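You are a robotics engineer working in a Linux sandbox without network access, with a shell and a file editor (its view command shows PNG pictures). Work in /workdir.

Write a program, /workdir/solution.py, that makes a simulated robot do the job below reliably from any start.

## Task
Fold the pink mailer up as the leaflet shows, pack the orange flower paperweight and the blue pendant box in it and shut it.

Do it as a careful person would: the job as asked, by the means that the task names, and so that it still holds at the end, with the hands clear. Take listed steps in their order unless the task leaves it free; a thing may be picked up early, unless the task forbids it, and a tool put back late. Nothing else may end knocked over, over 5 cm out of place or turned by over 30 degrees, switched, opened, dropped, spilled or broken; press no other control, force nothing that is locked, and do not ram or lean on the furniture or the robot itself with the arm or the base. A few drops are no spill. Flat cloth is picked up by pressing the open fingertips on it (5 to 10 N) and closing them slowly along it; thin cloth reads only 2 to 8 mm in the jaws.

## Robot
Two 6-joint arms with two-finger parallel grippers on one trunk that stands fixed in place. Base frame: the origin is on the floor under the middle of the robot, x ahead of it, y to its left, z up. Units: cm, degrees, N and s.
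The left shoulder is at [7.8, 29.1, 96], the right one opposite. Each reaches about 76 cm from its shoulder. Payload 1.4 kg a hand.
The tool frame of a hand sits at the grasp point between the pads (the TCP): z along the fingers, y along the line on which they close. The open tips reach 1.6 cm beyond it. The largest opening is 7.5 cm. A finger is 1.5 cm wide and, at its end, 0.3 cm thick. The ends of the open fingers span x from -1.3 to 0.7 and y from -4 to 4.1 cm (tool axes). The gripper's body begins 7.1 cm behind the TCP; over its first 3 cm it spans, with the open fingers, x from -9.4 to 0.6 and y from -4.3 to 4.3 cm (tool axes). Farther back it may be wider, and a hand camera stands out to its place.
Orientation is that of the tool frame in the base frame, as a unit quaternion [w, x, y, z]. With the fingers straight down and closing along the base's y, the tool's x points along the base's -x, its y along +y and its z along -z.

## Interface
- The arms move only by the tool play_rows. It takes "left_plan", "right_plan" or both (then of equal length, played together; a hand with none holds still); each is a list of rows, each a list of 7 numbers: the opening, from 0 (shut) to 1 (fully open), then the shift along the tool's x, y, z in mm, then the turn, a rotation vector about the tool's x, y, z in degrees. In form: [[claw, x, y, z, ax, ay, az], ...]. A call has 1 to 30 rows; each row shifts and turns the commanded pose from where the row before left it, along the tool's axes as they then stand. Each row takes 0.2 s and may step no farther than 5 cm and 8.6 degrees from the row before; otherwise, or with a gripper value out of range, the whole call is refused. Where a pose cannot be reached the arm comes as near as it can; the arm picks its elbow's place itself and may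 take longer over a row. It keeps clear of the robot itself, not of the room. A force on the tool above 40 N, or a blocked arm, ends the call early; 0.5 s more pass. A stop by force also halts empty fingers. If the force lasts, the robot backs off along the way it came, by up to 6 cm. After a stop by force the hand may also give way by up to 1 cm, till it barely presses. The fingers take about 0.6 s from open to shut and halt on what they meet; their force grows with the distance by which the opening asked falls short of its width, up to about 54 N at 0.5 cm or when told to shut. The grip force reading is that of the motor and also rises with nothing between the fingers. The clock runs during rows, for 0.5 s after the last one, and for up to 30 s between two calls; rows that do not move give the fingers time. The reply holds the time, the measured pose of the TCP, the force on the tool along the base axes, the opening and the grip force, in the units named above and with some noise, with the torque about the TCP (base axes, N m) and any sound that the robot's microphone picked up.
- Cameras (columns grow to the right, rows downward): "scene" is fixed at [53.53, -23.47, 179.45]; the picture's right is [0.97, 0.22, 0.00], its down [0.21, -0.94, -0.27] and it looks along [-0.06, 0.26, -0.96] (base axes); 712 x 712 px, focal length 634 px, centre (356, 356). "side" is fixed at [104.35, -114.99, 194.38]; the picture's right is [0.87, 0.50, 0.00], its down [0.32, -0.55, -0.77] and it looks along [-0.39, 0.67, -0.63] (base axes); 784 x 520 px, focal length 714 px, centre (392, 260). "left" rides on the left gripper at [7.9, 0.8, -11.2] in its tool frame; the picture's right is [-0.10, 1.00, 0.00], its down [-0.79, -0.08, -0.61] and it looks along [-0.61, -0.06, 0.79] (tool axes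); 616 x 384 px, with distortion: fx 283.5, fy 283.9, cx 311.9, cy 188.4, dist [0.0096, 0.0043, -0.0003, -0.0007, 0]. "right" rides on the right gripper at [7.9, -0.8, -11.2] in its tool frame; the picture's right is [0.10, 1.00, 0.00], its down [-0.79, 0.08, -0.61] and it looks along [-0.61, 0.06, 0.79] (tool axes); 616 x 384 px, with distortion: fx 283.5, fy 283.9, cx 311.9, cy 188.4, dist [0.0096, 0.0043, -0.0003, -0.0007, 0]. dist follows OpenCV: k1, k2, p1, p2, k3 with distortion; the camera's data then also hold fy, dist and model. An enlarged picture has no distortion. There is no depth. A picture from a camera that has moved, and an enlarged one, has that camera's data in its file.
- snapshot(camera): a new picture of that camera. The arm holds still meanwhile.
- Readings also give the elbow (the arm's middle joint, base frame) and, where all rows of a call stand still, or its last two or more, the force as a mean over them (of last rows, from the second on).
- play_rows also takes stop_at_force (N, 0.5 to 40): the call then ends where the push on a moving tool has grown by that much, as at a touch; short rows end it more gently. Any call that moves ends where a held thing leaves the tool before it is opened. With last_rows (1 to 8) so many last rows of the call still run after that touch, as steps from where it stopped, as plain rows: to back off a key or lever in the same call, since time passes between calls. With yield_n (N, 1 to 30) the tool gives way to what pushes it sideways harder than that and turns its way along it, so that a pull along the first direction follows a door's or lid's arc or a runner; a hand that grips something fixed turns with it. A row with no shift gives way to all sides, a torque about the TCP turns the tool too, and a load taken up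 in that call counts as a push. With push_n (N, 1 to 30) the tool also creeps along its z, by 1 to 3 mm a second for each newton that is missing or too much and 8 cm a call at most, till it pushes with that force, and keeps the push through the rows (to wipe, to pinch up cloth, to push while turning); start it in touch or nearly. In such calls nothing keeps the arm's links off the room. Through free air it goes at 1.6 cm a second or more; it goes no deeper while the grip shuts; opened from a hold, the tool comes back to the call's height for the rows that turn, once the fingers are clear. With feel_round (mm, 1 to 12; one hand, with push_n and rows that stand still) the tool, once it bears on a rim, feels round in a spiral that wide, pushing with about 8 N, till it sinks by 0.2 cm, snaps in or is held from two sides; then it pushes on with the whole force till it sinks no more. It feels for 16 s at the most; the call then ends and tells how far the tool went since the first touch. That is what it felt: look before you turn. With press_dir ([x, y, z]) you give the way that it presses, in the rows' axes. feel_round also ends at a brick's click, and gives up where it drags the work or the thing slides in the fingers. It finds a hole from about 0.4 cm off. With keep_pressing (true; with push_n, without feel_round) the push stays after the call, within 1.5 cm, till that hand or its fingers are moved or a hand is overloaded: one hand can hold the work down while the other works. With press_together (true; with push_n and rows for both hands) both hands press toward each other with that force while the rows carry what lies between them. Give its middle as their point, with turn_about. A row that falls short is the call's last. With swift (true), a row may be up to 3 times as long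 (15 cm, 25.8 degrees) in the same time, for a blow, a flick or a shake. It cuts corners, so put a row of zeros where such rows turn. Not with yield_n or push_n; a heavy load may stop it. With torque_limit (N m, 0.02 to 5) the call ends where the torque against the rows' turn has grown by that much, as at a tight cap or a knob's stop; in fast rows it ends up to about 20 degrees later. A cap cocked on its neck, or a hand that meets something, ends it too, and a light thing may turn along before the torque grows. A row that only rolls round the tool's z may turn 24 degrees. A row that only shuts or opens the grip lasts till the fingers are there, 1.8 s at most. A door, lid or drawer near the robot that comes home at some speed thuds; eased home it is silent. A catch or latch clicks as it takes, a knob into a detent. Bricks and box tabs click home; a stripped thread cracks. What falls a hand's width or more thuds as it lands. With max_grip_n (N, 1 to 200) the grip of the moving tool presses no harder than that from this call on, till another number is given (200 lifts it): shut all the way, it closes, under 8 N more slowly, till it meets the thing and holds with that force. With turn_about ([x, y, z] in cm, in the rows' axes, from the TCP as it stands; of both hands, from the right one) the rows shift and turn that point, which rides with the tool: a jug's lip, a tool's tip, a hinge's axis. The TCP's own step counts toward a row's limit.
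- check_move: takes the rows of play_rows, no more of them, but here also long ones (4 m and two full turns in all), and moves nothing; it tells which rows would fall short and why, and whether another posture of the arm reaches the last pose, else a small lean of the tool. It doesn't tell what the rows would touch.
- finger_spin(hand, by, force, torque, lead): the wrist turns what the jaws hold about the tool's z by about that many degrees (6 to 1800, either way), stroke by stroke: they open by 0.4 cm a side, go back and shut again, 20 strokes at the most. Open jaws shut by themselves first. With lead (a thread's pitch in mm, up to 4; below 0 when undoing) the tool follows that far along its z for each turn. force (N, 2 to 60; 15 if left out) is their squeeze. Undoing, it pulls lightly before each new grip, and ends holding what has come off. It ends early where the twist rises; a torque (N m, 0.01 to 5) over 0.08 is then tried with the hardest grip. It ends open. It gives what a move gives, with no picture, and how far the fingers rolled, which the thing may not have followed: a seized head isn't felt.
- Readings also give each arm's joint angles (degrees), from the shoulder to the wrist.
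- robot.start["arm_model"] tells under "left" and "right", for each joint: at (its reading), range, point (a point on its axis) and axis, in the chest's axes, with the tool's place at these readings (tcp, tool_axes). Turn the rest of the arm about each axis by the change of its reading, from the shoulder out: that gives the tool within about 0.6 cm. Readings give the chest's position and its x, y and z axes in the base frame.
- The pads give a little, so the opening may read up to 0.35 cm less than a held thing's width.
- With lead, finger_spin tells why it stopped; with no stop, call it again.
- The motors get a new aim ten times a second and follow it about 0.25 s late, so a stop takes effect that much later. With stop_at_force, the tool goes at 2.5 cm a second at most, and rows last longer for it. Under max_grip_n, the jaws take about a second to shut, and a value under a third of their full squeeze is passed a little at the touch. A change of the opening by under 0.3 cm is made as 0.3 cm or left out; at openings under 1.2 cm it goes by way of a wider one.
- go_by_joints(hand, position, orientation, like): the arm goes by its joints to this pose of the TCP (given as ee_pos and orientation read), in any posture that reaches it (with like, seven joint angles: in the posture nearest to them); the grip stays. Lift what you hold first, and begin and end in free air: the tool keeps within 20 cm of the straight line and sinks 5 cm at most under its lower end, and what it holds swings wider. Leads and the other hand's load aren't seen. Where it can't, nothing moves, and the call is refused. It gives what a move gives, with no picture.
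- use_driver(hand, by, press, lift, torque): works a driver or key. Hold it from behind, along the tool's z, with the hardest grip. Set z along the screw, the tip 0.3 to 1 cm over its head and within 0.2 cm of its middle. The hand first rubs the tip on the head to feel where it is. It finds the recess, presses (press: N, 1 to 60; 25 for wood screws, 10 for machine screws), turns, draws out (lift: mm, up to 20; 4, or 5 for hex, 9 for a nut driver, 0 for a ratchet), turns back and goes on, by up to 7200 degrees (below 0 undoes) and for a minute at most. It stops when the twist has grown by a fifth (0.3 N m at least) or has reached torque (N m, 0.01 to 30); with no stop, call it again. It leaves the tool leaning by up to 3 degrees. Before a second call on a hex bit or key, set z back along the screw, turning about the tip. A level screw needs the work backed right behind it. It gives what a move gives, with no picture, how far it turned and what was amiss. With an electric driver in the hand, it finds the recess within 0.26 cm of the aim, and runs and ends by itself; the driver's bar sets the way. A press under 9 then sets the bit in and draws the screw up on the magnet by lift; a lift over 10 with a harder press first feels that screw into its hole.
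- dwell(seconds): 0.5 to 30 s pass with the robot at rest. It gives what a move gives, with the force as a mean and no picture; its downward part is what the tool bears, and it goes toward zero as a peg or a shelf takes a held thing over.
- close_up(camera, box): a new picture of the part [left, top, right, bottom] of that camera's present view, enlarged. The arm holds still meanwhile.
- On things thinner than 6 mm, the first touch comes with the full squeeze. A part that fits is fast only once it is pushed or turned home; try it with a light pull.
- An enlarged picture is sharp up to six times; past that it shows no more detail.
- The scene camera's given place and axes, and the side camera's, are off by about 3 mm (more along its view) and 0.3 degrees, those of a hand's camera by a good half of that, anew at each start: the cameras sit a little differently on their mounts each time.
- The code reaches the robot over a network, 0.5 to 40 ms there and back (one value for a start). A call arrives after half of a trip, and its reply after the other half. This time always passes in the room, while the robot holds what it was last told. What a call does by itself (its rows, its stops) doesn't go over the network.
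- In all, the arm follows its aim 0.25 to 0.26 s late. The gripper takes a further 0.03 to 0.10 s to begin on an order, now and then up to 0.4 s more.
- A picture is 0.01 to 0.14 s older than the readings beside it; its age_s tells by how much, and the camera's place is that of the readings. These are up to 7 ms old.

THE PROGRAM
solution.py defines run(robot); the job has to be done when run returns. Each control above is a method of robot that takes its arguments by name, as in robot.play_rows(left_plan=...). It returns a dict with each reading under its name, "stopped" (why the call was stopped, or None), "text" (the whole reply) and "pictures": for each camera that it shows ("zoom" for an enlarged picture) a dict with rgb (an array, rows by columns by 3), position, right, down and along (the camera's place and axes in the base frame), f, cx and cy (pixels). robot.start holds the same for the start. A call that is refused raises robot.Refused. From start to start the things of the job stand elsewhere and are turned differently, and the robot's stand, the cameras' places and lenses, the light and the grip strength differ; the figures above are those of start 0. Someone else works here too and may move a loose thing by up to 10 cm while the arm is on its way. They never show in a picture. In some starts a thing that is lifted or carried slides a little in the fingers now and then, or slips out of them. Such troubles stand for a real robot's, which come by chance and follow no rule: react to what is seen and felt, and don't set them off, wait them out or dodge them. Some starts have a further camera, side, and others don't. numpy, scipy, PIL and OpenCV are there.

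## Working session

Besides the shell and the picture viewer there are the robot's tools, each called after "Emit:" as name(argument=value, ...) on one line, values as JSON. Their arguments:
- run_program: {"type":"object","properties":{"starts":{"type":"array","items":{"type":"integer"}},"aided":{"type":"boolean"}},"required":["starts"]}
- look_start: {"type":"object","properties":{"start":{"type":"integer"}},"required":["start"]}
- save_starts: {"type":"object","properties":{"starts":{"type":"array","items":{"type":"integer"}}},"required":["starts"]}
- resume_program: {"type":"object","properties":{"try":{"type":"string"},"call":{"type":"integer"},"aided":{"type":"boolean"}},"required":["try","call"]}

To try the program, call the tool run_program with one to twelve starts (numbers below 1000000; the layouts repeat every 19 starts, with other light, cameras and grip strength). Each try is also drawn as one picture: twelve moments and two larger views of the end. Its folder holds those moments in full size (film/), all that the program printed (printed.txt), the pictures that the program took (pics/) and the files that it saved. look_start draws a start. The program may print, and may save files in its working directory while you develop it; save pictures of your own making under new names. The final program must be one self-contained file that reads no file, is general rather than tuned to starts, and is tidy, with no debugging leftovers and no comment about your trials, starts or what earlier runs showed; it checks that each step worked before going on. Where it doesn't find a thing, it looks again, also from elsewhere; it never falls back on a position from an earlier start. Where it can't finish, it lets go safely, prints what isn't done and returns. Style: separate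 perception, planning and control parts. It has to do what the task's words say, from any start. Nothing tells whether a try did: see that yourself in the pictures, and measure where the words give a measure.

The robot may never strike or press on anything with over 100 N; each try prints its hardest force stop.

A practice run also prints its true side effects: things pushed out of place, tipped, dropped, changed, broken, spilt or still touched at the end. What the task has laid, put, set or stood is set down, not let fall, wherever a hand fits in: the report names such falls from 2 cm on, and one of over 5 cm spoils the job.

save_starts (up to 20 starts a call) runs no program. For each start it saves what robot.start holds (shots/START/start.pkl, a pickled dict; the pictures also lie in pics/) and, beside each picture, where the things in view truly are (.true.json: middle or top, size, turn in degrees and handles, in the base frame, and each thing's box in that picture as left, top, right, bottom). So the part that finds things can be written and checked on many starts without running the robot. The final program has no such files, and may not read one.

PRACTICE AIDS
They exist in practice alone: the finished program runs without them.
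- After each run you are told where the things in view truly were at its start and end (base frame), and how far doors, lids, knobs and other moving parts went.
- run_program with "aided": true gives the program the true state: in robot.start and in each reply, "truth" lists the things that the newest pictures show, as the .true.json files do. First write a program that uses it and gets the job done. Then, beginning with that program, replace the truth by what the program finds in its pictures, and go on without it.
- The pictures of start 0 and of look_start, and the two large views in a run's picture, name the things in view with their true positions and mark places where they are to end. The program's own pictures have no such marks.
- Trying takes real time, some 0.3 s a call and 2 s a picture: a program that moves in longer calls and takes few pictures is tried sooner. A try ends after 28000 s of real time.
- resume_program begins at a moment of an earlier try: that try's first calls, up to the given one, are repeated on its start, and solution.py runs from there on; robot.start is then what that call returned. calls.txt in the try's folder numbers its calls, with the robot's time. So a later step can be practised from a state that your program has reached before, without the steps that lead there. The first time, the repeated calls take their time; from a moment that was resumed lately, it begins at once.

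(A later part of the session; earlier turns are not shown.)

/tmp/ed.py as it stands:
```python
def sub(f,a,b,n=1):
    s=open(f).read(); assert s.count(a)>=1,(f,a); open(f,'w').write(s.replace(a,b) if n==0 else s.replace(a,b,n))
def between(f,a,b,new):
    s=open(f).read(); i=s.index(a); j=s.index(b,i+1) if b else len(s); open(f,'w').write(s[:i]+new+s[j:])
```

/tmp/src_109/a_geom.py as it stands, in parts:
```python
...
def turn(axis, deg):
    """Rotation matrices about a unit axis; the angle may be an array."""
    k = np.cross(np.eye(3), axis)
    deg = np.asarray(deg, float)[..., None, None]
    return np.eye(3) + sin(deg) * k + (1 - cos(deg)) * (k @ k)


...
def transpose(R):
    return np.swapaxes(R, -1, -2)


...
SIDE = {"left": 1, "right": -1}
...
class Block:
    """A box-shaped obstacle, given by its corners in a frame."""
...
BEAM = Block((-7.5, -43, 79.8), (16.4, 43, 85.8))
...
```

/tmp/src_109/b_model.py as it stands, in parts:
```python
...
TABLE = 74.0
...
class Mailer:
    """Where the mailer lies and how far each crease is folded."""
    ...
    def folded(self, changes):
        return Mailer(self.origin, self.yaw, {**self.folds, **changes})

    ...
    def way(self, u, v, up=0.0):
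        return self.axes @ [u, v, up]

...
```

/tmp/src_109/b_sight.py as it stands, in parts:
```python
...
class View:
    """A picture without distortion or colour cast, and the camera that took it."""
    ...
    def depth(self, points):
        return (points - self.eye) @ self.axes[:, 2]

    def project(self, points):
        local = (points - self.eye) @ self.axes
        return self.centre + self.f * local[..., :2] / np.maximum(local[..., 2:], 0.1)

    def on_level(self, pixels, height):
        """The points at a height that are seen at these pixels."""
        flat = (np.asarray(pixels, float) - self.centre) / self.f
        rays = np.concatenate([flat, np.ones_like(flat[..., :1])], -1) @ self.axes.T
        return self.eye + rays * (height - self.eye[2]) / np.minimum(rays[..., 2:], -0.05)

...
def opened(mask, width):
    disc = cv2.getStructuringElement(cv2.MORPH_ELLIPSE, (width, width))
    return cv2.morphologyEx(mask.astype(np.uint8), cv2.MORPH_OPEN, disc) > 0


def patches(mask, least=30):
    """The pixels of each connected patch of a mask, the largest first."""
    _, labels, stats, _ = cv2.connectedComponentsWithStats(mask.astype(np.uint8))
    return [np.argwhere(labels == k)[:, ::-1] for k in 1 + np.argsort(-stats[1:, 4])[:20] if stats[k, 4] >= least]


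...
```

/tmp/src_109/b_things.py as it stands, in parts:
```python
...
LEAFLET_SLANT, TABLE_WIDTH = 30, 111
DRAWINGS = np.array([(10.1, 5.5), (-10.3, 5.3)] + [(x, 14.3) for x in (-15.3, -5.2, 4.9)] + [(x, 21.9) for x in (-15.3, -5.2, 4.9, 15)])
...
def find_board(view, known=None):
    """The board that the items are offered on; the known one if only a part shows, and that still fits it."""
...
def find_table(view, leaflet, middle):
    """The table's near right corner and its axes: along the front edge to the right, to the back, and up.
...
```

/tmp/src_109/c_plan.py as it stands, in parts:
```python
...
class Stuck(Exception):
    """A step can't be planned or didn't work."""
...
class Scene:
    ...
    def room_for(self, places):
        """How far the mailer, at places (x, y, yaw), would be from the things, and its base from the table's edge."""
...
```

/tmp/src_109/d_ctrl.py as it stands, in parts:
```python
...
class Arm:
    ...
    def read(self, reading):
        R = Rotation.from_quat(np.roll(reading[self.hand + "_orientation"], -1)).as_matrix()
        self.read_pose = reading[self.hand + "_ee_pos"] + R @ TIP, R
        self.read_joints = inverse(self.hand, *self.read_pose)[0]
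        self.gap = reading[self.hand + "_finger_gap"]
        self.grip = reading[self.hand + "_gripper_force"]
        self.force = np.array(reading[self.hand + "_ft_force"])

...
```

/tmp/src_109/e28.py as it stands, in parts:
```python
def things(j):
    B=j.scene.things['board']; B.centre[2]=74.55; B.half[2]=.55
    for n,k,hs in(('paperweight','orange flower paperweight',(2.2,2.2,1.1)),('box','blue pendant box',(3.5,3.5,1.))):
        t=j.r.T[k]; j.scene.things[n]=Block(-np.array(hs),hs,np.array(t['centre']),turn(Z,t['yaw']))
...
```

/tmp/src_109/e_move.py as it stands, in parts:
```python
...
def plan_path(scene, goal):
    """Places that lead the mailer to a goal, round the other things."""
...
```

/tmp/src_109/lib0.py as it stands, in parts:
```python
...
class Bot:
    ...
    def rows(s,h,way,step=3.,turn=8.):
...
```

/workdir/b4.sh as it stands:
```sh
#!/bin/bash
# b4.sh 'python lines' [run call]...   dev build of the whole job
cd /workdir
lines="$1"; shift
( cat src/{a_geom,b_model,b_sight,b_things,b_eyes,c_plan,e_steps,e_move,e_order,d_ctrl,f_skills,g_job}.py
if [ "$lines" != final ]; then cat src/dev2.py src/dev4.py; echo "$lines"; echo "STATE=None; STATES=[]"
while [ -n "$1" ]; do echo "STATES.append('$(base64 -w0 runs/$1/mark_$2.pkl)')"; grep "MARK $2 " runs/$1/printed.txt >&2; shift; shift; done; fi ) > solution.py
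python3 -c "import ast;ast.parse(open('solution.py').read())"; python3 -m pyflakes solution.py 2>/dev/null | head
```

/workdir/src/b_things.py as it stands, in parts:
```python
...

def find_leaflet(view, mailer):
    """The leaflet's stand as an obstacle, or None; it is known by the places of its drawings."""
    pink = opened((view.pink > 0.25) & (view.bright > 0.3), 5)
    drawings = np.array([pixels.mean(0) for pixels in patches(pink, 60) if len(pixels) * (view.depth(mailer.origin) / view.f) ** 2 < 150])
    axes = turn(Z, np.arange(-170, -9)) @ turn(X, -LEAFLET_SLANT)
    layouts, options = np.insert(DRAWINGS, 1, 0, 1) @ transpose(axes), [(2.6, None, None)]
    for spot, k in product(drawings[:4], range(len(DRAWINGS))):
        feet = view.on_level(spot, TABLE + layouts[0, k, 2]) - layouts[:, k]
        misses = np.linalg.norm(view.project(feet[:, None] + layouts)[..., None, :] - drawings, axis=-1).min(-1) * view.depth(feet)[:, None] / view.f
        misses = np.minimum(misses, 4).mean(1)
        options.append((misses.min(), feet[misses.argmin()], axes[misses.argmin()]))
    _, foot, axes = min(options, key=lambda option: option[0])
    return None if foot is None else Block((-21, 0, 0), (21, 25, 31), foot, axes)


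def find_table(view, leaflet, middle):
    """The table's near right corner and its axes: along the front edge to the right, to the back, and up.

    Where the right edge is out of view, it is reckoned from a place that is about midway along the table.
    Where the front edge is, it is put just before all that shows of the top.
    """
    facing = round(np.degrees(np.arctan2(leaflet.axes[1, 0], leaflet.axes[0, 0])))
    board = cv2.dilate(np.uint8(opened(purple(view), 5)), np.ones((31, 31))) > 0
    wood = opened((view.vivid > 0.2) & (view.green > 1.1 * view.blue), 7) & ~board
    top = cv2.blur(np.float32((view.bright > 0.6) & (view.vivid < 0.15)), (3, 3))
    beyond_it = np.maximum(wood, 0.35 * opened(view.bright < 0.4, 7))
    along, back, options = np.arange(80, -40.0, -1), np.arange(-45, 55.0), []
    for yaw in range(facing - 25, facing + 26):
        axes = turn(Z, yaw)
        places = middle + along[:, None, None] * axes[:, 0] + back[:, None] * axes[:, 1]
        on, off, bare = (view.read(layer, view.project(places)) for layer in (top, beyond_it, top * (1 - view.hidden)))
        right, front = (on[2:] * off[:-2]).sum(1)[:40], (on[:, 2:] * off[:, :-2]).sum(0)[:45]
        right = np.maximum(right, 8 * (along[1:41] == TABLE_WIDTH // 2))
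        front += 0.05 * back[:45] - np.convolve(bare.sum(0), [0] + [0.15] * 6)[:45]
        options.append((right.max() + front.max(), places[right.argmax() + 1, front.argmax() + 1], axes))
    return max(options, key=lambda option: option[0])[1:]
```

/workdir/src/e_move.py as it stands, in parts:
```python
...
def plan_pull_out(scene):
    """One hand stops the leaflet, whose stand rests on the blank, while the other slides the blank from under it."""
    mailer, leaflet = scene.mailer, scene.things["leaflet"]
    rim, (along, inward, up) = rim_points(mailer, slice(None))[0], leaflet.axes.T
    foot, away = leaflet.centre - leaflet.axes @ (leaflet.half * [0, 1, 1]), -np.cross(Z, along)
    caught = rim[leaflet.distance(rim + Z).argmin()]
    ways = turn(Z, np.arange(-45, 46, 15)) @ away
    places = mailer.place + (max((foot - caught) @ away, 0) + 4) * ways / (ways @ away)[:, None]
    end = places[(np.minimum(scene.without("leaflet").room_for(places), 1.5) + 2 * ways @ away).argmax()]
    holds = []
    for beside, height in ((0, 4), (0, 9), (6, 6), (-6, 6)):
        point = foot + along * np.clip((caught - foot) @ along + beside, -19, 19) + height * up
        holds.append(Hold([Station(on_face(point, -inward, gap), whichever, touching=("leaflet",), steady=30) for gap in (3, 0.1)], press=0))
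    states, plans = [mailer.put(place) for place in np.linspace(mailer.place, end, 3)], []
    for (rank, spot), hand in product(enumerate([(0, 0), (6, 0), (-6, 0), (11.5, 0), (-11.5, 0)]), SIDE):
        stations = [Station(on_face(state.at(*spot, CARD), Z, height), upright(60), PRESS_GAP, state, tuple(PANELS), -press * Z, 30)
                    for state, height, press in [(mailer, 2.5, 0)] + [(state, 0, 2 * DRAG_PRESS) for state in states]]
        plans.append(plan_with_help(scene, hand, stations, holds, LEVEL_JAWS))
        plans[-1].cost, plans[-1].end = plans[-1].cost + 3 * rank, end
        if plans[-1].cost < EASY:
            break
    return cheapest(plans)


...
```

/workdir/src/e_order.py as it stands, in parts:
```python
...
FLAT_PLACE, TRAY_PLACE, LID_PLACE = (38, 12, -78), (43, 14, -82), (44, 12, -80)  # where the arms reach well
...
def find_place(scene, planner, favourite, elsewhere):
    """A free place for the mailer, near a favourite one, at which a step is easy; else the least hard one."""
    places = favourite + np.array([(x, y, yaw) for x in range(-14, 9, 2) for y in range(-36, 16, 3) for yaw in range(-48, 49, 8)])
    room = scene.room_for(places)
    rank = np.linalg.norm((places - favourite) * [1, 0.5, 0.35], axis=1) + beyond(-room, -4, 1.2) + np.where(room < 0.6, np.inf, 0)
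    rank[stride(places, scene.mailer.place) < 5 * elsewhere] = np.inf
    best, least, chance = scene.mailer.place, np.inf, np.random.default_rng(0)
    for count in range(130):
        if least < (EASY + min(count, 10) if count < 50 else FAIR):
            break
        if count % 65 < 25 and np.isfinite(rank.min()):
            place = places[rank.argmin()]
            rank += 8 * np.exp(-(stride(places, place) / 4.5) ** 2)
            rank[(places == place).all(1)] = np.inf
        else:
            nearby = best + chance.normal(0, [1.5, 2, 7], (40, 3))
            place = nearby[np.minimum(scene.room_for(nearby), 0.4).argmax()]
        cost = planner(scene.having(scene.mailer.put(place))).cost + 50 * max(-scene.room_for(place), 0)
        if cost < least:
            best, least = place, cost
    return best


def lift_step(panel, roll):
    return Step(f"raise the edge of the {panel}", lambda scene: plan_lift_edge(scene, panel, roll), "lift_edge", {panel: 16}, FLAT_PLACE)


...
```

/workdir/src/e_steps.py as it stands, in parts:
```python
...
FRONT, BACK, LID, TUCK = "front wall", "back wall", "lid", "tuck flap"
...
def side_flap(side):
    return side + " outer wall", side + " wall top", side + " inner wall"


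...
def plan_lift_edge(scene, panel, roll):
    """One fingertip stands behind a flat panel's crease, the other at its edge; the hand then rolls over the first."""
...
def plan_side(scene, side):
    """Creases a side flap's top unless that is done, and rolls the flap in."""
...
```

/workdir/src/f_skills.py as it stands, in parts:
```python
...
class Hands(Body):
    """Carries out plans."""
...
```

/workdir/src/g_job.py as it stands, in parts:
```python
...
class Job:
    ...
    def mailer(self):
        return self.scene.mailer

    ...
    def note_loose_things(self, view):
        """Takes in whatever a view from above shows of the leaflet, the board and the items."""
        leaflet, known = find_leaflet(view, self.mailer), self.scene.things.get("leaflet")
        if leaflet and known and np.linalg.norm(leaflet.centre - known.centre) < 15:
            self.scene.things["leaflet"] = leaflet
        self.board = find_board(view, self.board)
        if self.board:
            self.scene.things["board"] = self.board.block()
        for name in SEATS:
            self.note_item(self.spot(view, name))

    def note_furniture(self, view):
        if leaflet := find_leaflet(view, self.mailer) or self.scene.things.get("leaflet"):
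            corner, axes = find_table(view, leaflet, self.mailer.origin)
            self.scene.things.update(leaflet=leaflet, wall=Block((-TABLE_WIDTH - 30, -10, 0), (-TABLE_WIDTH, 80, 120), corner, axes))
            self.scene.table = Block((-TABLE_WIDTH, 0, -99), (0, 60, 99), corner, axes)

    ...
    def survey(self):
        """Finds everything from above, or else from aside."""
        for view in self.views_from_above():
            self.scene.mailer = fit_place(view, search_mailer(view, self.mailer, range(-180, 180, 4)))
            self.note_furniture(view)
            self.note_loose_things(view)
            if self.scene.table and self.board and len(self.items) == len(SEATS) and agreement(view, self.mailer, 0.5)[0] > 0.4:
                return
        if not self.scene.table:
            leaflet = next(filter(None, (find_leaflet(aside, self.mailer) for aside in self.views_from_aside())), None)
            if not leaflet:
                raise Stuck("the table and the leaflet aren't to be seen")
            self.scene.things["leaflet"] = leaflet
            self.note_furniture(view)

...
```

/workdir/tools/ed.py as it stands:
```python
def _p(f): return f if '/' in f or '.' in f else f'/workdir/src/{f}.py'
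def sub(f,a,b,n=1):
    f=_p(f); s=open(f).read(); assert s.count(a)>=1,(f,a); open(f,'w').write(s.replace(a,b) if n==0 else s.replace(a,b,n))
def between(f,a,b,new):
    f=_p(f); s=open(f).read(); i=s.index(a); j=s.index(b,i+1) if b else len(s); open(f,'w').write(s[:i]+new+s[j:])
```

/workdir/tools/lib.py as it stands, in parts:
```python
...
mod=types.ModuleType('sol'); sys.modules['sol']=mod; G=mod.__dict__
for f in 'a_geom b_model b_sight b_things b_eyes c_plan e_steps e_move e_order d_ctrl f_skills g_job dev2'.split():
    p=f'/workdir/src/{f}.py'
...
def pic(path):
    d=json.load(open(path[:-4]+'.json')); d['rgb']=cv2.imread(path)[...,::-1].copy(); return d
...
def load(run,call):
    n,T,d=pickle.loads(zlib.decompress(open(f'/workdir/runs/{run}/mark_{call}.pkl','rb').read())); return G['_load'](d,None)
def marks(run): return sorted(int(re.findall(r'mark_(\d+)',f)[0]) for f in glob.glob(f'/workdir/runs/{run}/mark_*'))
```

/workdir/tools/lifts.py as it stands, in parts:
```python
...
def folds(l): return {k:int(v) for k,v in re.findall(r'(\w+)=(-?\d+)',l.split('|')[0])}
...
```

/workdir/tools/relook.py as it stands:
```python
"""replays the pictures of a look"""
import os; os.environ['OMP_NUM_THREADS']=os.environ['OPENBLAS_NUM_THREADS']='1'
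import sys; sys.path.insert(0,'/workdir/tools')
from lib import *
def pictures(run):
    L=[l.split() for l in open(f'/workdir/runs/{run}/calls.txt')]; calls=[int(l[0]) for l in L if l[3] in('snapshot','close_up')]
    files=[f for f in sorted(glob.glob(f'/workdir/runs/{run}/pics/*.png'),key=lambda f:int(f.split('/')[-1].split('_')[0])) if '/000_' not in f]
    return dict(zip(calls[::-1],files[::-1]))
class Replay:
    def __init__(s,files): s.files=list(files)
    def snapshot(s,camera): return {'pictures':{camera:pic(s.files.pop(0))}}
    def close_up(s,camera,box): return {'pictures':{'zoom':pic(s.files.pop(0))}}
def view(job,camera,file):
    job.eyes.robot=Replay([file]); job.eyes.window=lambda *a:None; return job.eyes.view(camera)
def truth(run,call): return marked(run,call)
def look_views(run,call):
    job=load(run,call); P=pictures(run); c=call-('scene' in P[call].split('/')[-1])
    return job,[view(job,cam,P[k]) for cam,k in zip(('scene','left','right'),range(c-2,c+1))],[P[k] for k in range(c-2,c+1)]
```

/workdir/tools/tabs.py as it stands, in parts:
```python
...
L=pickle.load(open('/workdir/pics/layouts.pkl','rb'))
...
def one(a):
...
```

View /workdir/pics/m.png

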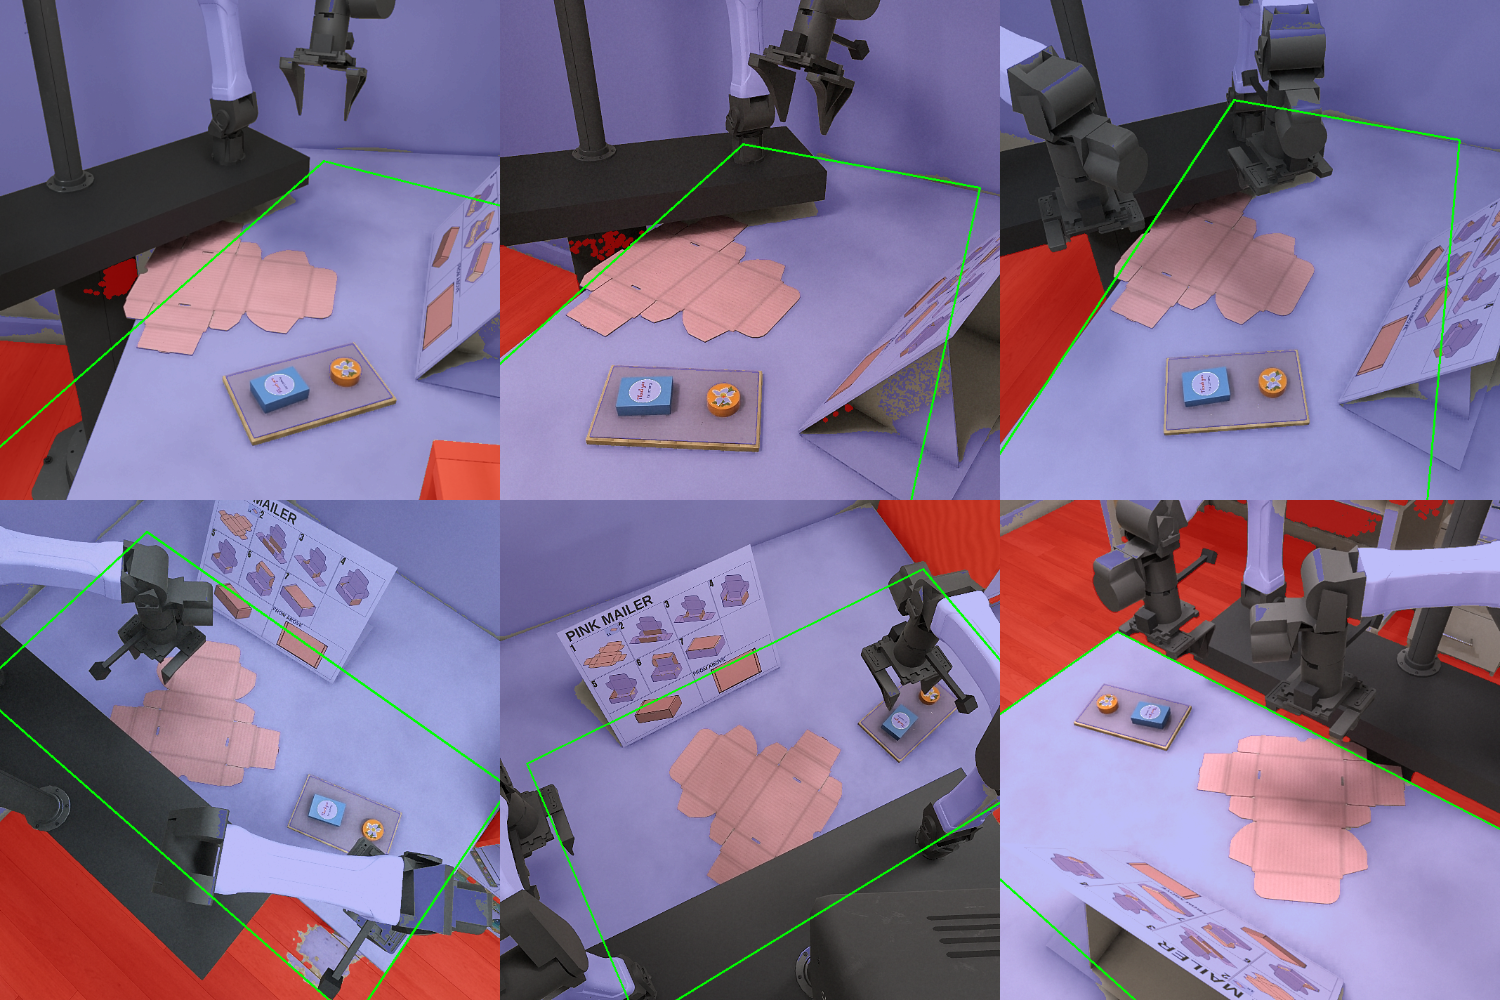

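```bash
cd /workdir && sed -n '6,56p' src/b_sight.py; sed -n '/def view(self/,/def view_of/p' src/b_eyes.py; sed -n '/^class Block/,/^[a-zA-Z]/p' src/a_geom.py src/b_model.py| head -40; grep -n "^BEAM\|^MAST" src/*.py
```

```text
class View:
    """A picture without distortion or colour cast, and the camera that took it."""

    def __init__(self, picture):
        self.eye = np.array(picture["position"], float)
        self.axes = np.array([picture["right"], picture["down"], picture["along"]], float).T
        self.f, self.centre, rgb = picture["f"], np.array([picture["cx"], picture["cy"]], float), picture["rgb"]
        if "dist" in picture:
            matrix = lambda fy: np.array([[self.f, 0, picture["cx"]], [0, fy, picture["cy"]], [0, 0, 1]])
            rgb = cv2.undistort(rgb, matrix(picture["fy"]), np.array(picture["dist"]), None, matrix(self.f))
        rgb = cv2.GaussianBlur(rgb.astype(np.float32), (0, 0), 0.7) + 1
        some = rgb[::4, ::4].reshape(-1, 3)
        greys = some[(some.min(1) > 0.8 * some.max(1)) & (some.max(1) > 0.6 * np.percentile(some.max(1), 90))]
        rgb /= np.median(greys, 0) if len(greys) > 100 else np.percentile(some, 90)
        self.red, self.green, self.blue = np.moveaxis(rgb, -1, 0)
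        self.bright, self.size = rgb.max(-1), np.array(rgb.shape[1::-1])
        self.vivid = 1 - rgb.min(-1) / self.bright
        warm, cool = 1 - self.green / self.red, (self.blue - self.green) / self.red
        self.pink = np.clip((warm + 1.2 * np.minimum(cool, 0) - 3 * np.maximum(cool - 0.17, 0) - 0.04) / 0.16, 0, 1)
        dark = opened((self.bright < 0.42) & (self.pink < 0.5) & (self.vivid < 0.25) | (self.bright < 0.12), 7)
        self.hidden = cv2.dilate(dark.astype(np.uint8), np.ones((5, 5))).astype(np.float32)

    def moved(self, pivot, shift, twist):
        """The same picture, with the camera turned about a point and shifted."""
        view = copy.copy(self)
        view.eye, view.axes = pivot + shift + twist @ (self.eye - pivot), twist @ self.axes
        return view

    def hide(self, centres, radii):
        """Marks what balls cover."""
        for pixel, depth, radius in zip(self.project(centres), self.depth(centres), radii):
            if depth > 10:
                cv2.circle(self.hidden, np.int32(pixel), int(radius * self.f / depth), 1, -1)

    def depth(self, points):
        return (points - self.eye) @ self.axes[:, 2]

    def project(self, points):
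        local = (points - self.eye) @ self.axes
        return self.centre + self.f * local[..., :2] / np.maximum(local[..., 2:], 0.1)

    def on_level(self, pixels, height):
        """The points at a height that are seen at these pixels."""
        flat = (np.asarray(pixels, float) - self.centre) / self.f
        rays = np.concatenate([flat, np.ones_like(flat[..., :1])], -1) @ self.axes.T
        return self.eye + rays * (height - self.eye[2]) / np.minimum(rays[..., 2:], -0.05)

    def read(self, layer, pixels, outside=0.0):
        """A layer's values at a table of pixels."""
        return cv2.remap(np.float32(layer), np.float32(pixels), None, cv2.INTER_LINEAR, borderValue=outside)

    def view(self, camera, around=None, half=0.0):
        view = self.corrected(camera, self.as_given(camera, around, half), self.errors[camera])
        for hand in set(SIDE) - {camera}:
            view.hide(self.arms[hand].balls(), RADII + 0.3)
        return view

    def view_of(self, mailer, camera="scene"):
class Block:
    """A box-shaped obstacle, given by its corners in a frame."""

    def __init__(self, low, high, origin=(0, 0, 0), axes=np.eye(3)):
        low, high = np.array(low, float), np.array(high, float)
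        self.axes, self.half = axes, (high - low) / 2
        self.centre = origin + axes @ (low + high) / 2

    def distance(self, points):
        d = np.abs((points - self.centre) @ self.axes) - self.half
        return np.linalg.norm(np.maximum(d, 0), axis=-1) + np.minimum(d.max(-1), 0)

    def room_beside(self, points):
        """Like distance; but for points within, how far they would have to go sideways to get out."""
        d = np.abs((points - self.centre) @ self.axes) - self.half
        return np.where(d.max(-1) < 0.2, d[..., :2].max(-1), self.distance(points))


BEAM = Block((-7.5, -43, 79.8), (16.4, 43, 85.8))
src/a_geom.py:201:BEAM = Block((-7.5, -43, 79.8), (16.4, 43, 85.8))
src/a_geom.py:202:MAST = Block((-7, -5, 85), (3, 5, 160))
```

```bash
cd /workdir && ./py <<'EOF'
from ed import *
sub('b_things','''    beyond_it = np.maximum(wood, 0.35 * opened(view.bright < 0.4, 7))
''','''    beam = cv2.convexHull(np.int32(view.project(BEAM.centre + (BEAM.half + 1) * list(product((-1, 1), repeat=3)))))
    beyond_it = np.maximum(wood, opened(view.bright < 0.4, 7) * cv2.fillConvexPoly(np.full_like(top, 0.7), beam, 0.35))
''')
sub('b_things','options.append((right.max() + front.max(),','options.append((right.max() / 2 + front.max(),')
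between('b_things','def find_leaflet(','def find_table','''def find_leaflet(view, mailer, known=None):
    """The leaflet's stand as an obstacle, told by the places of its drawings; the known one, or None, unless another fits clearly better."""
    pink = opened((view.pink > 0.25) & (view.bright > 0.3), 5)
    drawings = np.array([pixels.mean(0) for pixels in patches(pink, 60) if len(pixels) * (view.depth(mailer.origin) / view.f) ** 2 < 150])
    if not len(drawings):
        return known
    axes, layout = turn(Z, np.arange(-170, -9)) @ turn(X, -LEAFLET_SLANT), np.insert(DRAWINGS, 1, 0, 1)

    def misfit(feet, axes):
        seen = view.project(feet[..., None, :] + layout @ transpose(axes))
        return np.minimum(np.linalg.norm(seen[..., None, :] - drawings, axis=-1).min(-1) * view.depth(feet)[..., None] / view.f, 4).mean(-1)

    options = [(min(2.6, misfit(leaflet_foot(known), known.axes) - 0.9) if known else 2.6, known)]
    for spot, drawing in product(drawings[:4], layout):
        feet = view.on_level(spot, TABLE + (axes[0] @ drawing)[2]) - axes @ drawing
        misfits = misfit(feet, axes)
        leaflet = Block((-21, 0, 0), (21, 25, 31), feet[misfits.argmin()], axes[misfits.argmin()])
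        if not known or np.linalg.norm(leaflet.centre - known.centre) < 15:
            options.append((misfits.min(), leaflet))
    return min(options, key=lambda option: option[0])[1]


''')
sub('b_things','def find_leaflet(','''def leaflet_foot(leaflet):
    return leaflet.centre - leaflet.axes @ (leaflet.half * [0, 1, 1])


def find_leaflet(''')
sub('e_move','leaflet.centre - leaflet.axes @ (leaflet.half * [0, 1, 1]),','leaflet_foot(leaflet),')
between('g_job','        leaflet, known = find_leaflet(view, self.mailer), self','        self.board = find_board(view, self.board)','''        if "leaflet" in self.scene.things:
            self.scene.things["leaflet"] = find_leaflet(view, self.mailer, self.scene.things["leaflet"])
''')
sub('e_order','''        if cost < least:
            best, least = place, cost
    return best''','''        if cost < least:
            on_the_way = scene.room_for(plan_path(scene, place))
            cost += 50 * max(min(on_the_way[0], on_the_way[-1], 0) - on_the_way.min(), 0)
        if cost < least:
            best, least = place, cost
    return best''')
sub('e_order','"""A free place for the mailer, near a favourite one, at which a step is easy; else the least hard one."""','"""A place with a free way to it, near a favourite one, at which a step is easy for the arms; else the least hard one."""')
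EOF
python3 tools/tabs.py;  ./py 500 <<'EOF'
from lib import *
from relook import *
Y=lambda b:np.degrees(np.arctan2(b.axes[1,0],b.axes[0,0]))
for run in ('109_start147','108_start128','109_start138'):
    P=pictures(run); ms=marks(run); job=load(run,ms[0]); known=job.scene.things['leaflet']; out=[]
    for c in ms[:25]:
        n=max(k for k in P if k<=c and 'scene' in P[k].split('/')[-1]); j=load(run,c)
        new=find_leaflet(view(job,'scene',P[n]),j.mailer,known)
        if new is not known: out.append((c,new.centre[:2].round(),round(Y(new))))
        known=new
    print(run,out)
    # moved leaflet is found
    wrong=Block((-21,0,0),(21,25,31),leaflet_foot(known)+[3,-3,0],known.axes)
    print((find_leaflet(view(job,'scene',P[n]),j.mailer,wrong).centre-known.centre).round(1))
sc=load('109_start147',156).scene; t=time.time(); print(find_place(sc,plan_back_ear_lift,FLAT_PLACE,False),time.time()-t)
EOF
```

```text
L5 1031 yaw -1 edge 2.3 right -1 leaf [-0. -1.] 031/pics/000_scene.png
L10 10 yaw -1 edge 11.2 right 8 leaf [0. 0.] /10/pics/000_scene.png
L10 1017 yaw -9 edge 3.5 right -11 leaf [-0. -0.] 017/pics/000_scene.png
L14 1002 yaw 1 edge -0.2 right -1 leaf [-1.  2.] 002/pics/000_scene.png
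L14 14 yaw 1 edge -0.0 right -0 leaf [0. 0.] /14/pics/000_scene.png
L14 1021 yaw -2 edge -2.1 right -1 leaf [-0.  1.] 021/pics/000_scene.png
L14 147 yaw 20 edge -8.1 right -7 leaf [-1. -4.] 147/pics/006_scene.png
L14 128 yaw 5 edge 1.4 right 0 leaf [-1.  1.] 128/pics/004_scene.png
83
109_start147 []
[ 3. -3.  0.]
108_start128 []
[ 0.6 -0.6  0. ]
109_start138 []
[ 0.2 -0.2  0. ]
[ 28  21 -70] 21.990355253219604
```

```bash
cd /workdir && ./py <<'EOF'
from tabs import *
import inspect
src=open('src/b_things.py').read(); src=src[src.index('def find_table'):].replace("        options.append(","        if yaw%2==0: print(yaw,round(right.max()),round(front.max()),front.argmax()-44,end=' | ')\n        options.append(")
exec(src,G)
for path in ('/workdir/runs/109_start147/pics/006_scene.png','/workdir/runs/108_start128/pics/004_scene.png'):
    v=View(pic(path)); m=Mailer(cache[path],cache[path][2]); lf=find_leaflet(v,m); G['find_table'](v,lf,m.origin); print('\n',m.place,v.eye)
EOF
```

```text
-110 8 -2 -36 | -108 8 -1 -32 | -106 8 -1 -24 | -104 8 0 -23 | -102 8 0 -21 | -100 8 1 -20 | -98 8 1 -19 | -96 8 1 -18 | -94 8 3 -11 | -92 8 1 -10 | -90 8 3 -14 | -88 8 2 -9 | -86 8 1 -8 | -84 8 0 -16 | -82 8 0 -17 | -80 8 0 -17 | -78 8 1 -5 | -76 8 3 -4 | -74 8 4 -3 | -72 8 4 -2 | -70 8 6 -1 | -68 8 5 0 | -66 8 4 -1 | -64 8 5 -1 | -62 8 4 -3 | 
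 [ 22.41   9.33 -50.03] [101.8  -42.52 143.87]
-80 8 2 -19 | -78 8 2 -5 | -76 8 2 -4 | -74 8 2 -4 | -72 8 3 -3 | -70 8 6 -1 | -68 8 7 -1 | -66 8 7 0 | -64 8 6 0 | -62 8 6 -1 | -60 8 6 -2 | -58 8 7 -3 | -56 8 8 -4 | -54 8 9 -5 | -52 8 12 -6 | -50 8 12 -7 | -48 8 15 -7 | -46 8 17 -8 | -44 8 16 -9 | -42 8 17 -9 | -40 8 18 -10 | -38 8 16 -11 | -36 8 11 -12 | -34 8 9 -12 | -32 8 7 -12 | -30 8 4 -14 | 
 [ 22.33   8.77 -49.98] [106.47   0.63 134.79]
```

```bash
cd /workdir && ./py <<'EOF'
from tabs import *
src=open('src/b_things.py').read(); src=src[src.index('def find_leaflet'):src.index('def find_table')].replace("key=lambda option: option[0])[1]","key=lambda option: option[0])")
exec(src,G); rows=[]
ang=lambda A:np.degrees(np.arctan2(A[1,0],A[0,0]))
for path,pl in cache.items():
    s=int(re.search(r'(?:shots/|start)(\d+)',path).group(1)); leaf=L[s%19][3]
    v=View(pic(path)); m=Mailer(pl,pl[2]); q,lf=G['find_leaflet'](v,m)
    rows.append((round(q,2),s,s%19,round(np.linalg.norm((lf.centre-leaf['centre'])),1),round(ang(lf.axes)-ang(leaf['axes']))))
rows.sort(); print([r[0] for r in rows[:-16:6]]); print(*rows[-16:],sep='\n'); print([r for r in rows[:-16] if r[3]>3 or abs(r[4])>4]); print(len(DRAWINGS))
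EOF
grep -l "views_from_aside" /tmp/*.py tools/*.py 2>/dev/null
```

```text
[np.float64(0.32), np.float64(0.45), np.float64(0.5), np.float64(0.52), np.float64(0.53), np.float64(0.54), np.float64(0.56), np.float64(0.56), np.float64(0.59), np.float64(0.62), np.float64(0.69), np.float64(0.75)]
(np.float64(0.83), 1003, 15, np.float64(1.1), 5)
(np.float64(0.83), 1012, 5, np.float64(0.6), 1)
(np.float64(0.89), 1020, 13, np.float64(1.2), 0)
(np.float64(0.89), 1031, 5, np.float64(0.9), 1)
(np.float64(1.03), 1024, 17, np.float64(2.3), 4)
(np.float64(1.11), 125, 11, np.float64(1.3), 5)
(np.float64(1.11), 1016, 9, np.float64(0.2), 0)
(np.float64(1.22), 128, 14, np.float64(1.0), 1)
(np.float64(1.23), 1009, 2, np.float64(1.5), 2)
(np.float64(1.43), 12, 12, np.float64(1.4), 2)
(np.float64(1.45), 1022, 15, np.float64(1.8), 5)
(np.float64(1.46), 1002, 14, np.float64(2.4), 1)
(np.float64(1.49), 1019, 12, np.float64(0.3), 2)
(np.float64(1.63), 1013, 6, np.float64(0.5), 0)
(np.float64(2.21), 147, 14, np.float64(3.7), -30)
(np.float64(2.28), 15, 15, np.float64(0.0), 0)
[(np.float64(0.75), 4, 4, np.float64(1.1), 5)]
9
/tmp/solution_102.py
```

```bash
cd /workdir && ./py <<'EOF'
from ed import *
sub('b_things','def find_leaflet(view, mailer, known=None):','def find_leaflet(view, mailer, known=None, worst=1.9):')
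sub('b_things','(min(2.6, misfit(leaflet_foot(known), known.axes) - 0.9) if known else 2.6, known)','(min(worst, misfit(leaflet_foot(known), known.axes) - 0.9) if known else worst, known)')
sub('b_things','range(facing - 25, facing + 26)','range(facing - 44, facing + 45)')
sub('g_job','''            if not leaflet:
                raise Stuck("the table''','''            leaflet = leaflet or find_leaflet(view, self.mailer, worst=2.6)
            if not leaflet:
                raise Stuck("the table''')
sub('g_job','find_leaflet(view, self.mailer) or self.scene.things.get("leaflet"):','find_leaflet(view, self.mailer, self.scene.things.get("leaflet")):')
EOF
python3 tools/tabs.py; ./py <<'EOF'
from tabs import *
for path in ('/workdir/runs/109_start147/pics/006_scene.png','/workdir/shots/15/pics/000_scene.png'):
    v=View(pic(path)); m=Mailer(cache[path],cache[path][2]); lf=find_leaflet(v,m,worst=2.6); c,ax=find_table(v,lf,m.origin); print(c,np.degrees(np.arctan2(ax[1,0],ax[0,0])))
EOF
cat tools/dry.py | head -70
```

```text
L5 1031 yaw -1 edge 2.3 right -1 leaf [-0. -1.] 031/pics/000_scene.png
L10 10 yaw -1 edge 11.2 right 8 leaf [0. 0.] /10/pics/000_scene.png
L10 1017 yaw -9 edge 3.5 right -11 leaf [-0. -0.] 017/pics/000_scene.png
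L14 1002 yaw 1 edge -0.2 right -1 leaf [-1.  2.] 002/pics/000_scene.png
L14 14 yaw 1 edge -0.0 right -0 leaf [0. 0.] /14/pics/000_scene.png
L14 1021 yaw -2 edge -2.1 right -1 leaf [-0.  1.] 021/pics/000_scene.png
L14 147 NO LEAFLET
L14 128 yaw 5 edge 1.4 right 0 leaf [-1.  1.] 128/pics/004_scene.png
L15 15 NO LEAFLET
83
[ 56.5  -34.76  74.  ] -43.0
[ 56.74 -35.76  74.  ] -45.0
"""planning-only run: dry.py layouts..."""
import os; os.environ['OMP_NUM_THREADS']=os.environ['OPENBLAS_NUM_THREADS']='1'
import sys; sys.path.insert(0,'/workdir/tools')
from lib import *
import io,contextlib,traceback
L=pickle.load(open('/workdir/pics/layouts.pkl','rb'))
src=open('/workdir/tools/off2.py').read(); exec(src[src.index('from scipy'):src.index('if __name__')])
def scene_of(s):
    o,yaw,b,leaf,(corner,axes),items=L[s]; lb=Block((0,0,0),(1,1,1)); lb.__dict__.update(leaf)
    sc=Scene(Mailer(o,yaw),dict(leaflet=lb,wall=Block((-TABLE_WIDTH-30,-10,0),(-TABLE_WIDTH,80,120),corner,axes),board=Thing('board',*b).block()),Block((-TABLE_WIDTH,0,-99),(0,60,99),corner,axes))
    its={k:Thing(k,*v) for k,v in items.items()}; sc.things.update({k:v.block() for k,v in its.items()}); return sc,Thing('board',*b),its
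class Dry(Job):
    def get_ready(s): s.scene,s.board,s.items=scene_of(s.n); s.eyes.in_place=lambda m:True; s.eyes.glance=lambda m:m; s.hands.rest(s.scene)
    def look(s,doubtful=()):
        s.hands.rest(s.scene)
        if not s.packed:
            for i in s.items.values(): s.note_item(i)
        if any(np.abs(a.aim_joints-REST).max()>1 for a in s.hands.arms.values()): print('   NOT AT REST')
    def locate(s,name,near): return s.items[name]
    def move_mailer(s,goal):
        a=s.mailer; Job.move_mailer(s,goal); print('   moved',a.place,'->',s.mailer.place,'goal',goal)
        for k,i in s.items.items():
            if np.linalg.norm(i.foot-a.origin)<6 and not s.packed: s.note_item(Thing(k,s.mailer.at(*((i.foot-a.origin)@a.axes)),i.yaw+s.mailer.yaw-a.yaw))
    def attempt(s,step,e=False):
        s.name=step.name; Job.attempt(s,step,e)
        if 'edge of the front' in step.name: s.scene.mailer=s.mailer.folded({FRONT:25})
        if 'a back ear' in step.name: s.scene.mailer=s.mailer.folded({k:16*(np.sign((s.last.foot-s.mailer.origin)@s.mailer.way(1,0))==outward(k)) for k in BACK_EARS})
    def make_room(s,planner,fav,e=False):
        t=time.process_time()
        try: p=Job.make_room(s,planner,fav,e)
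        except Stuck: pickle.dump((s.mailer.place,s.mailer.folds),open(f'/tmp/stuck_{s.n}.pkl','wb')); raise KeyError('cannot '+s.name)
        s.last=p; print(' ',getattr(getattr(p,'item',0),'name',s.name),p.hand,round(p.cost),'!!' if p.cost>FAIR else '','cpu %.0f'%(time.process_time()-t)); return p
def one(n):
    out=open(f'/tmp/dry_{n}.txt','w',buffering=1)
    with contextlib.redirect_stdout(out):
        t=time.process_time(); r=Fake(n); job=Dry(r); job.n=n; job.name=''; H=job.hands
        read=Arm.read
        def carry(scene,plan,level):
            above,take,over,put=plan.poses; hand=plan.hand; H.travel(scene,hand,above); H.arms[hand].gap=5; H.travel(plan.others,hand,over.but(gap=0),plan.cargo); H.set_down(hand,put)
            T=put.R@take.R.T@plan.item.axes; job.note_item(Thing(plan.item.name,plan.foot,np.degrees(np.arctan2(T[1,0],T[0,0])))); print('   carried to',plan.foot,'lean',angle_between(-take.R[:,2],Z).round())
        H.carry=carry
        po=H.pull_out
        def pull_out(sc,p): po(sc,p); job.scene.mailer=job.mailer.put(p.end); print('   pulled to',p.end)
        H.pull_out=pull_out
        fs=H.fold_side
        def fold_side(sc,p): fs(sc,p); H.locked.add(p.hand)
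        H.fold_side=fold_side; H.push_along=lambda hand,poses,*a:H.move(hand,poses); H.steer=H.slide_in=lambda hand,poses,*a,**k:H.move(hand,poses) and 0
        for name,stage in job.stages():
            if 'pack' in name and os.environ.get('NOPACK'): job.packed=True; [job.scene.things.pop(k) for k in SEATS]; continue
            try: stage()
            except Stuck as e: print('STUCK',name,e); break
            except KeyError as e: print('CANNOT',name,e); continue
            except Exception: traceback.print_exc(file=out); break
        print('END',n,'cpu %.0f'%(time.process_time()-t))
if __name__=='__main__':
    import multiprocessing as mp
    with mp.Pool(2) as p: p.map(one,[int(a) for a in sys.argv[1:]] or range(19),1)
```

```bash
cd /workdir && cat > /tmp/lines.py <<'EOF'
def prepare(job):
    c=job.hands.robot.T.get('pink mailer',{}).get('centre',[0,0])[:2]
    near=lambda *P:min(np.linalg.norm(np.subtract(c,p)) for p in P)<1.6
    if near(L18,L17):
        es=ear_step
        def stress(folds,tries):
            for side in SIDE:
                step=lift_step(side+' inner wall',40)
                if 1<=tries[step.name]<3 and sum(folds[p] for p in side_flap(side))<28: print('STRESS'); return step
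            return es(folds,tries)
        globals()['ear_step']=stress
    if near(L0):
        fs=Hands.fold_side
        def fold_side(s,*a):
            fs(s,*a)
            if len(s.locked)==2 and not hasattr(job,'stressed'): job.stressed=1; s.locked.discard('right'); s.clicks=1; print('STRESS')
        Hands.fold_side=fold_side
EOF
./py <<'EOF'
import pickle,numpy as np
L=pickle.load(open('/workdir/pics/layouts.pkl','rb'))
P={k:np.round(L[k][0][:2],1).tolist() for k in range(19)}; print(P)
open('/tmp/lines.py','a').write(f"L18,L17,L0={P[18]},{P[17]},{P[0]}\n")
EOF
./b4.sh 'UNTIL=0' && python3 tools/off2.py 9 | tail -3; time NOPACK=1 python3 tools/dry.py 14 18 9 15; for n in 14 18 9 15; do grep -c . /tmp/dry_$n.txt; grep "STUCK\|CANNOT\|Error\|END\|!!\|moved" /tmp/dry_$n.txt; done
./py <<'EOF'
from lib import *
sc=load('109_start132',549).scene
p=plan_side(sc,'left'); print(p.cost,[((q.tip-sc.mailer.origin)@sc.mailer.axes).round(1).tolist() for q in p.creasing])
sc=load('109_start132',479).scene; sc.mailer=sc.mailer.folded({'right inner wall':40})
p=plan_side(sc,'right'); print(p.cost)
p=plan_lift_edge(load('109_start132',88).scene,FRONT,42); out=sc.mailer.way(0,-1); print(np.cross(out,Z)@p.along)
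EOF
```

```text
{0: [38.7, 13.6], 1: [38.4, 5.8], 2: [32.6, 17.4], 3: [41.7, 17.9], 4: [32.5, 10.6], 5: [35.1, 20.4], 6: [38.5, 16.4], 7: [48.9, 22.3], 8: [32.4, 13.9], 9: [41.8, 21.5], 10: [26.7, -7.2], 11: [30.5, 11.7], 12: [32.4, 11.4], 13: [37.4, 20.5], 14: [22.6, 9.1], 15: [30.6, 13.0], 16: [27.1, 10.2], 17: [38.1, 9.6], 18: [46.0, 23.6]}


cpu 14.8
29
   moved [ 22.63   9.07 -50.24] -> [ 30.  18. -46.] goal [ 30  18 -46]
   moved [ 30.  18. -46.] -> [ 30.  18. -46.] goal [ 30  18 -46]
   moved [ 30.  18. -46.] -> [ 28.  21. -70.] goal [ 28  21 -70]
   moved [ 28.  21. -70.] -> [ 28.  21. -70.] goal [ 28  21 -70]
   moved [ 28.  21. -70.] -> [ 36.  12. -86.] goal [ 36  12 -86]
   moved [ 36.  12. -86.] -> [ 41.  23. -90.] goal [ 41  23 -90]
   moved [ 41.  23. -90.] -> [ 41.  20. -82.] goal [ 41  20 -82]
   moved [ 41.  20. -82.] -> [ 40.  18. -80.] goal [ 40  18 -80]
END 14 cpu 121
25
   moved [  45.97   23.56 -114.05] -> [ 38.  12. -78.] goal [ 38  12 -78]
   moved [ 38.  12. -78.] -> [ 40.  18. -78.] goal [ 40  18 -78]
   moved [ 40.  18. -78.] -> [ 43.  23. -82.] goal [ 43  23 -82]
   moved [ 43.  23. -82.] -> [ 44.  12. -80.] goal [ 44  12 -80]
END 18 cpu 74
22
   moved [ 41.85  21.46 -85.66] -> [ 44.  12. -80.] goal [ 44  12 -80]
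END 9 cpu 28
26
   moved [ 30.56  13.02 -17.87] -> [ 28.  15. -86.] goal [ 28  15 -86]
   moved [ 28.  15. -86.] -> [ 36.  24. -78.] goal [ 36  24 -78]
   moved [ 36.  24. -78.] -> [ 35.  26. -66.] goal [ 35  26 -66]
   moved [ 35.  26. -66.] -> [ 43.  17. -58.] goal [ 43  17 -58]
   moved [ 43.  17. -58.] -> [ 43.  14. -82.] goal [ 43  14 -82]
END 15 cpu 113
27.55237615865442 [[-21.3, -1.0, 2.7], [-21.0, -1.0, 0.7], [-17.0, -1.0, 0.7], [-15.7, -1.0, 2.2], [-14.5, -1.0, 4.3], [-12.4, -1.0, 6.1], [-9.9, -1.0, 7.1], [-7.7, -1.0, 7.4], [-6.8, -1.0, 7.3], [-7.1, -1.0, 6.6], [-6.8, -1.0, 5.9]]
22.965667142558388
0.9995337766659337
real	3m37.724s
user	5m28.103s
sys	0m8.211s
```

```bash
cd /workdir && rm -rf /tmp/src_110; cp -r src /tmp/src_110; ./b4.sh "$(cat /tmp/lines.py)" && tail -4 solution.py | cut -c1-100; rm -rf runs/108_*/pics; df -h . | tail -1
```

```text
            if len(s.locked)==2 and not hasattr(job,'stressed'): job.stressed=1; s.locked.discard('r
        Hands.fold_side=fold_side
L18,L17,L0=[46.0, 23.6],[38.1, 9.6],[38.7, 13.6]
STATE=None; STATES=[]
/dev/vda        252G  3.6G   78G   5% /
```

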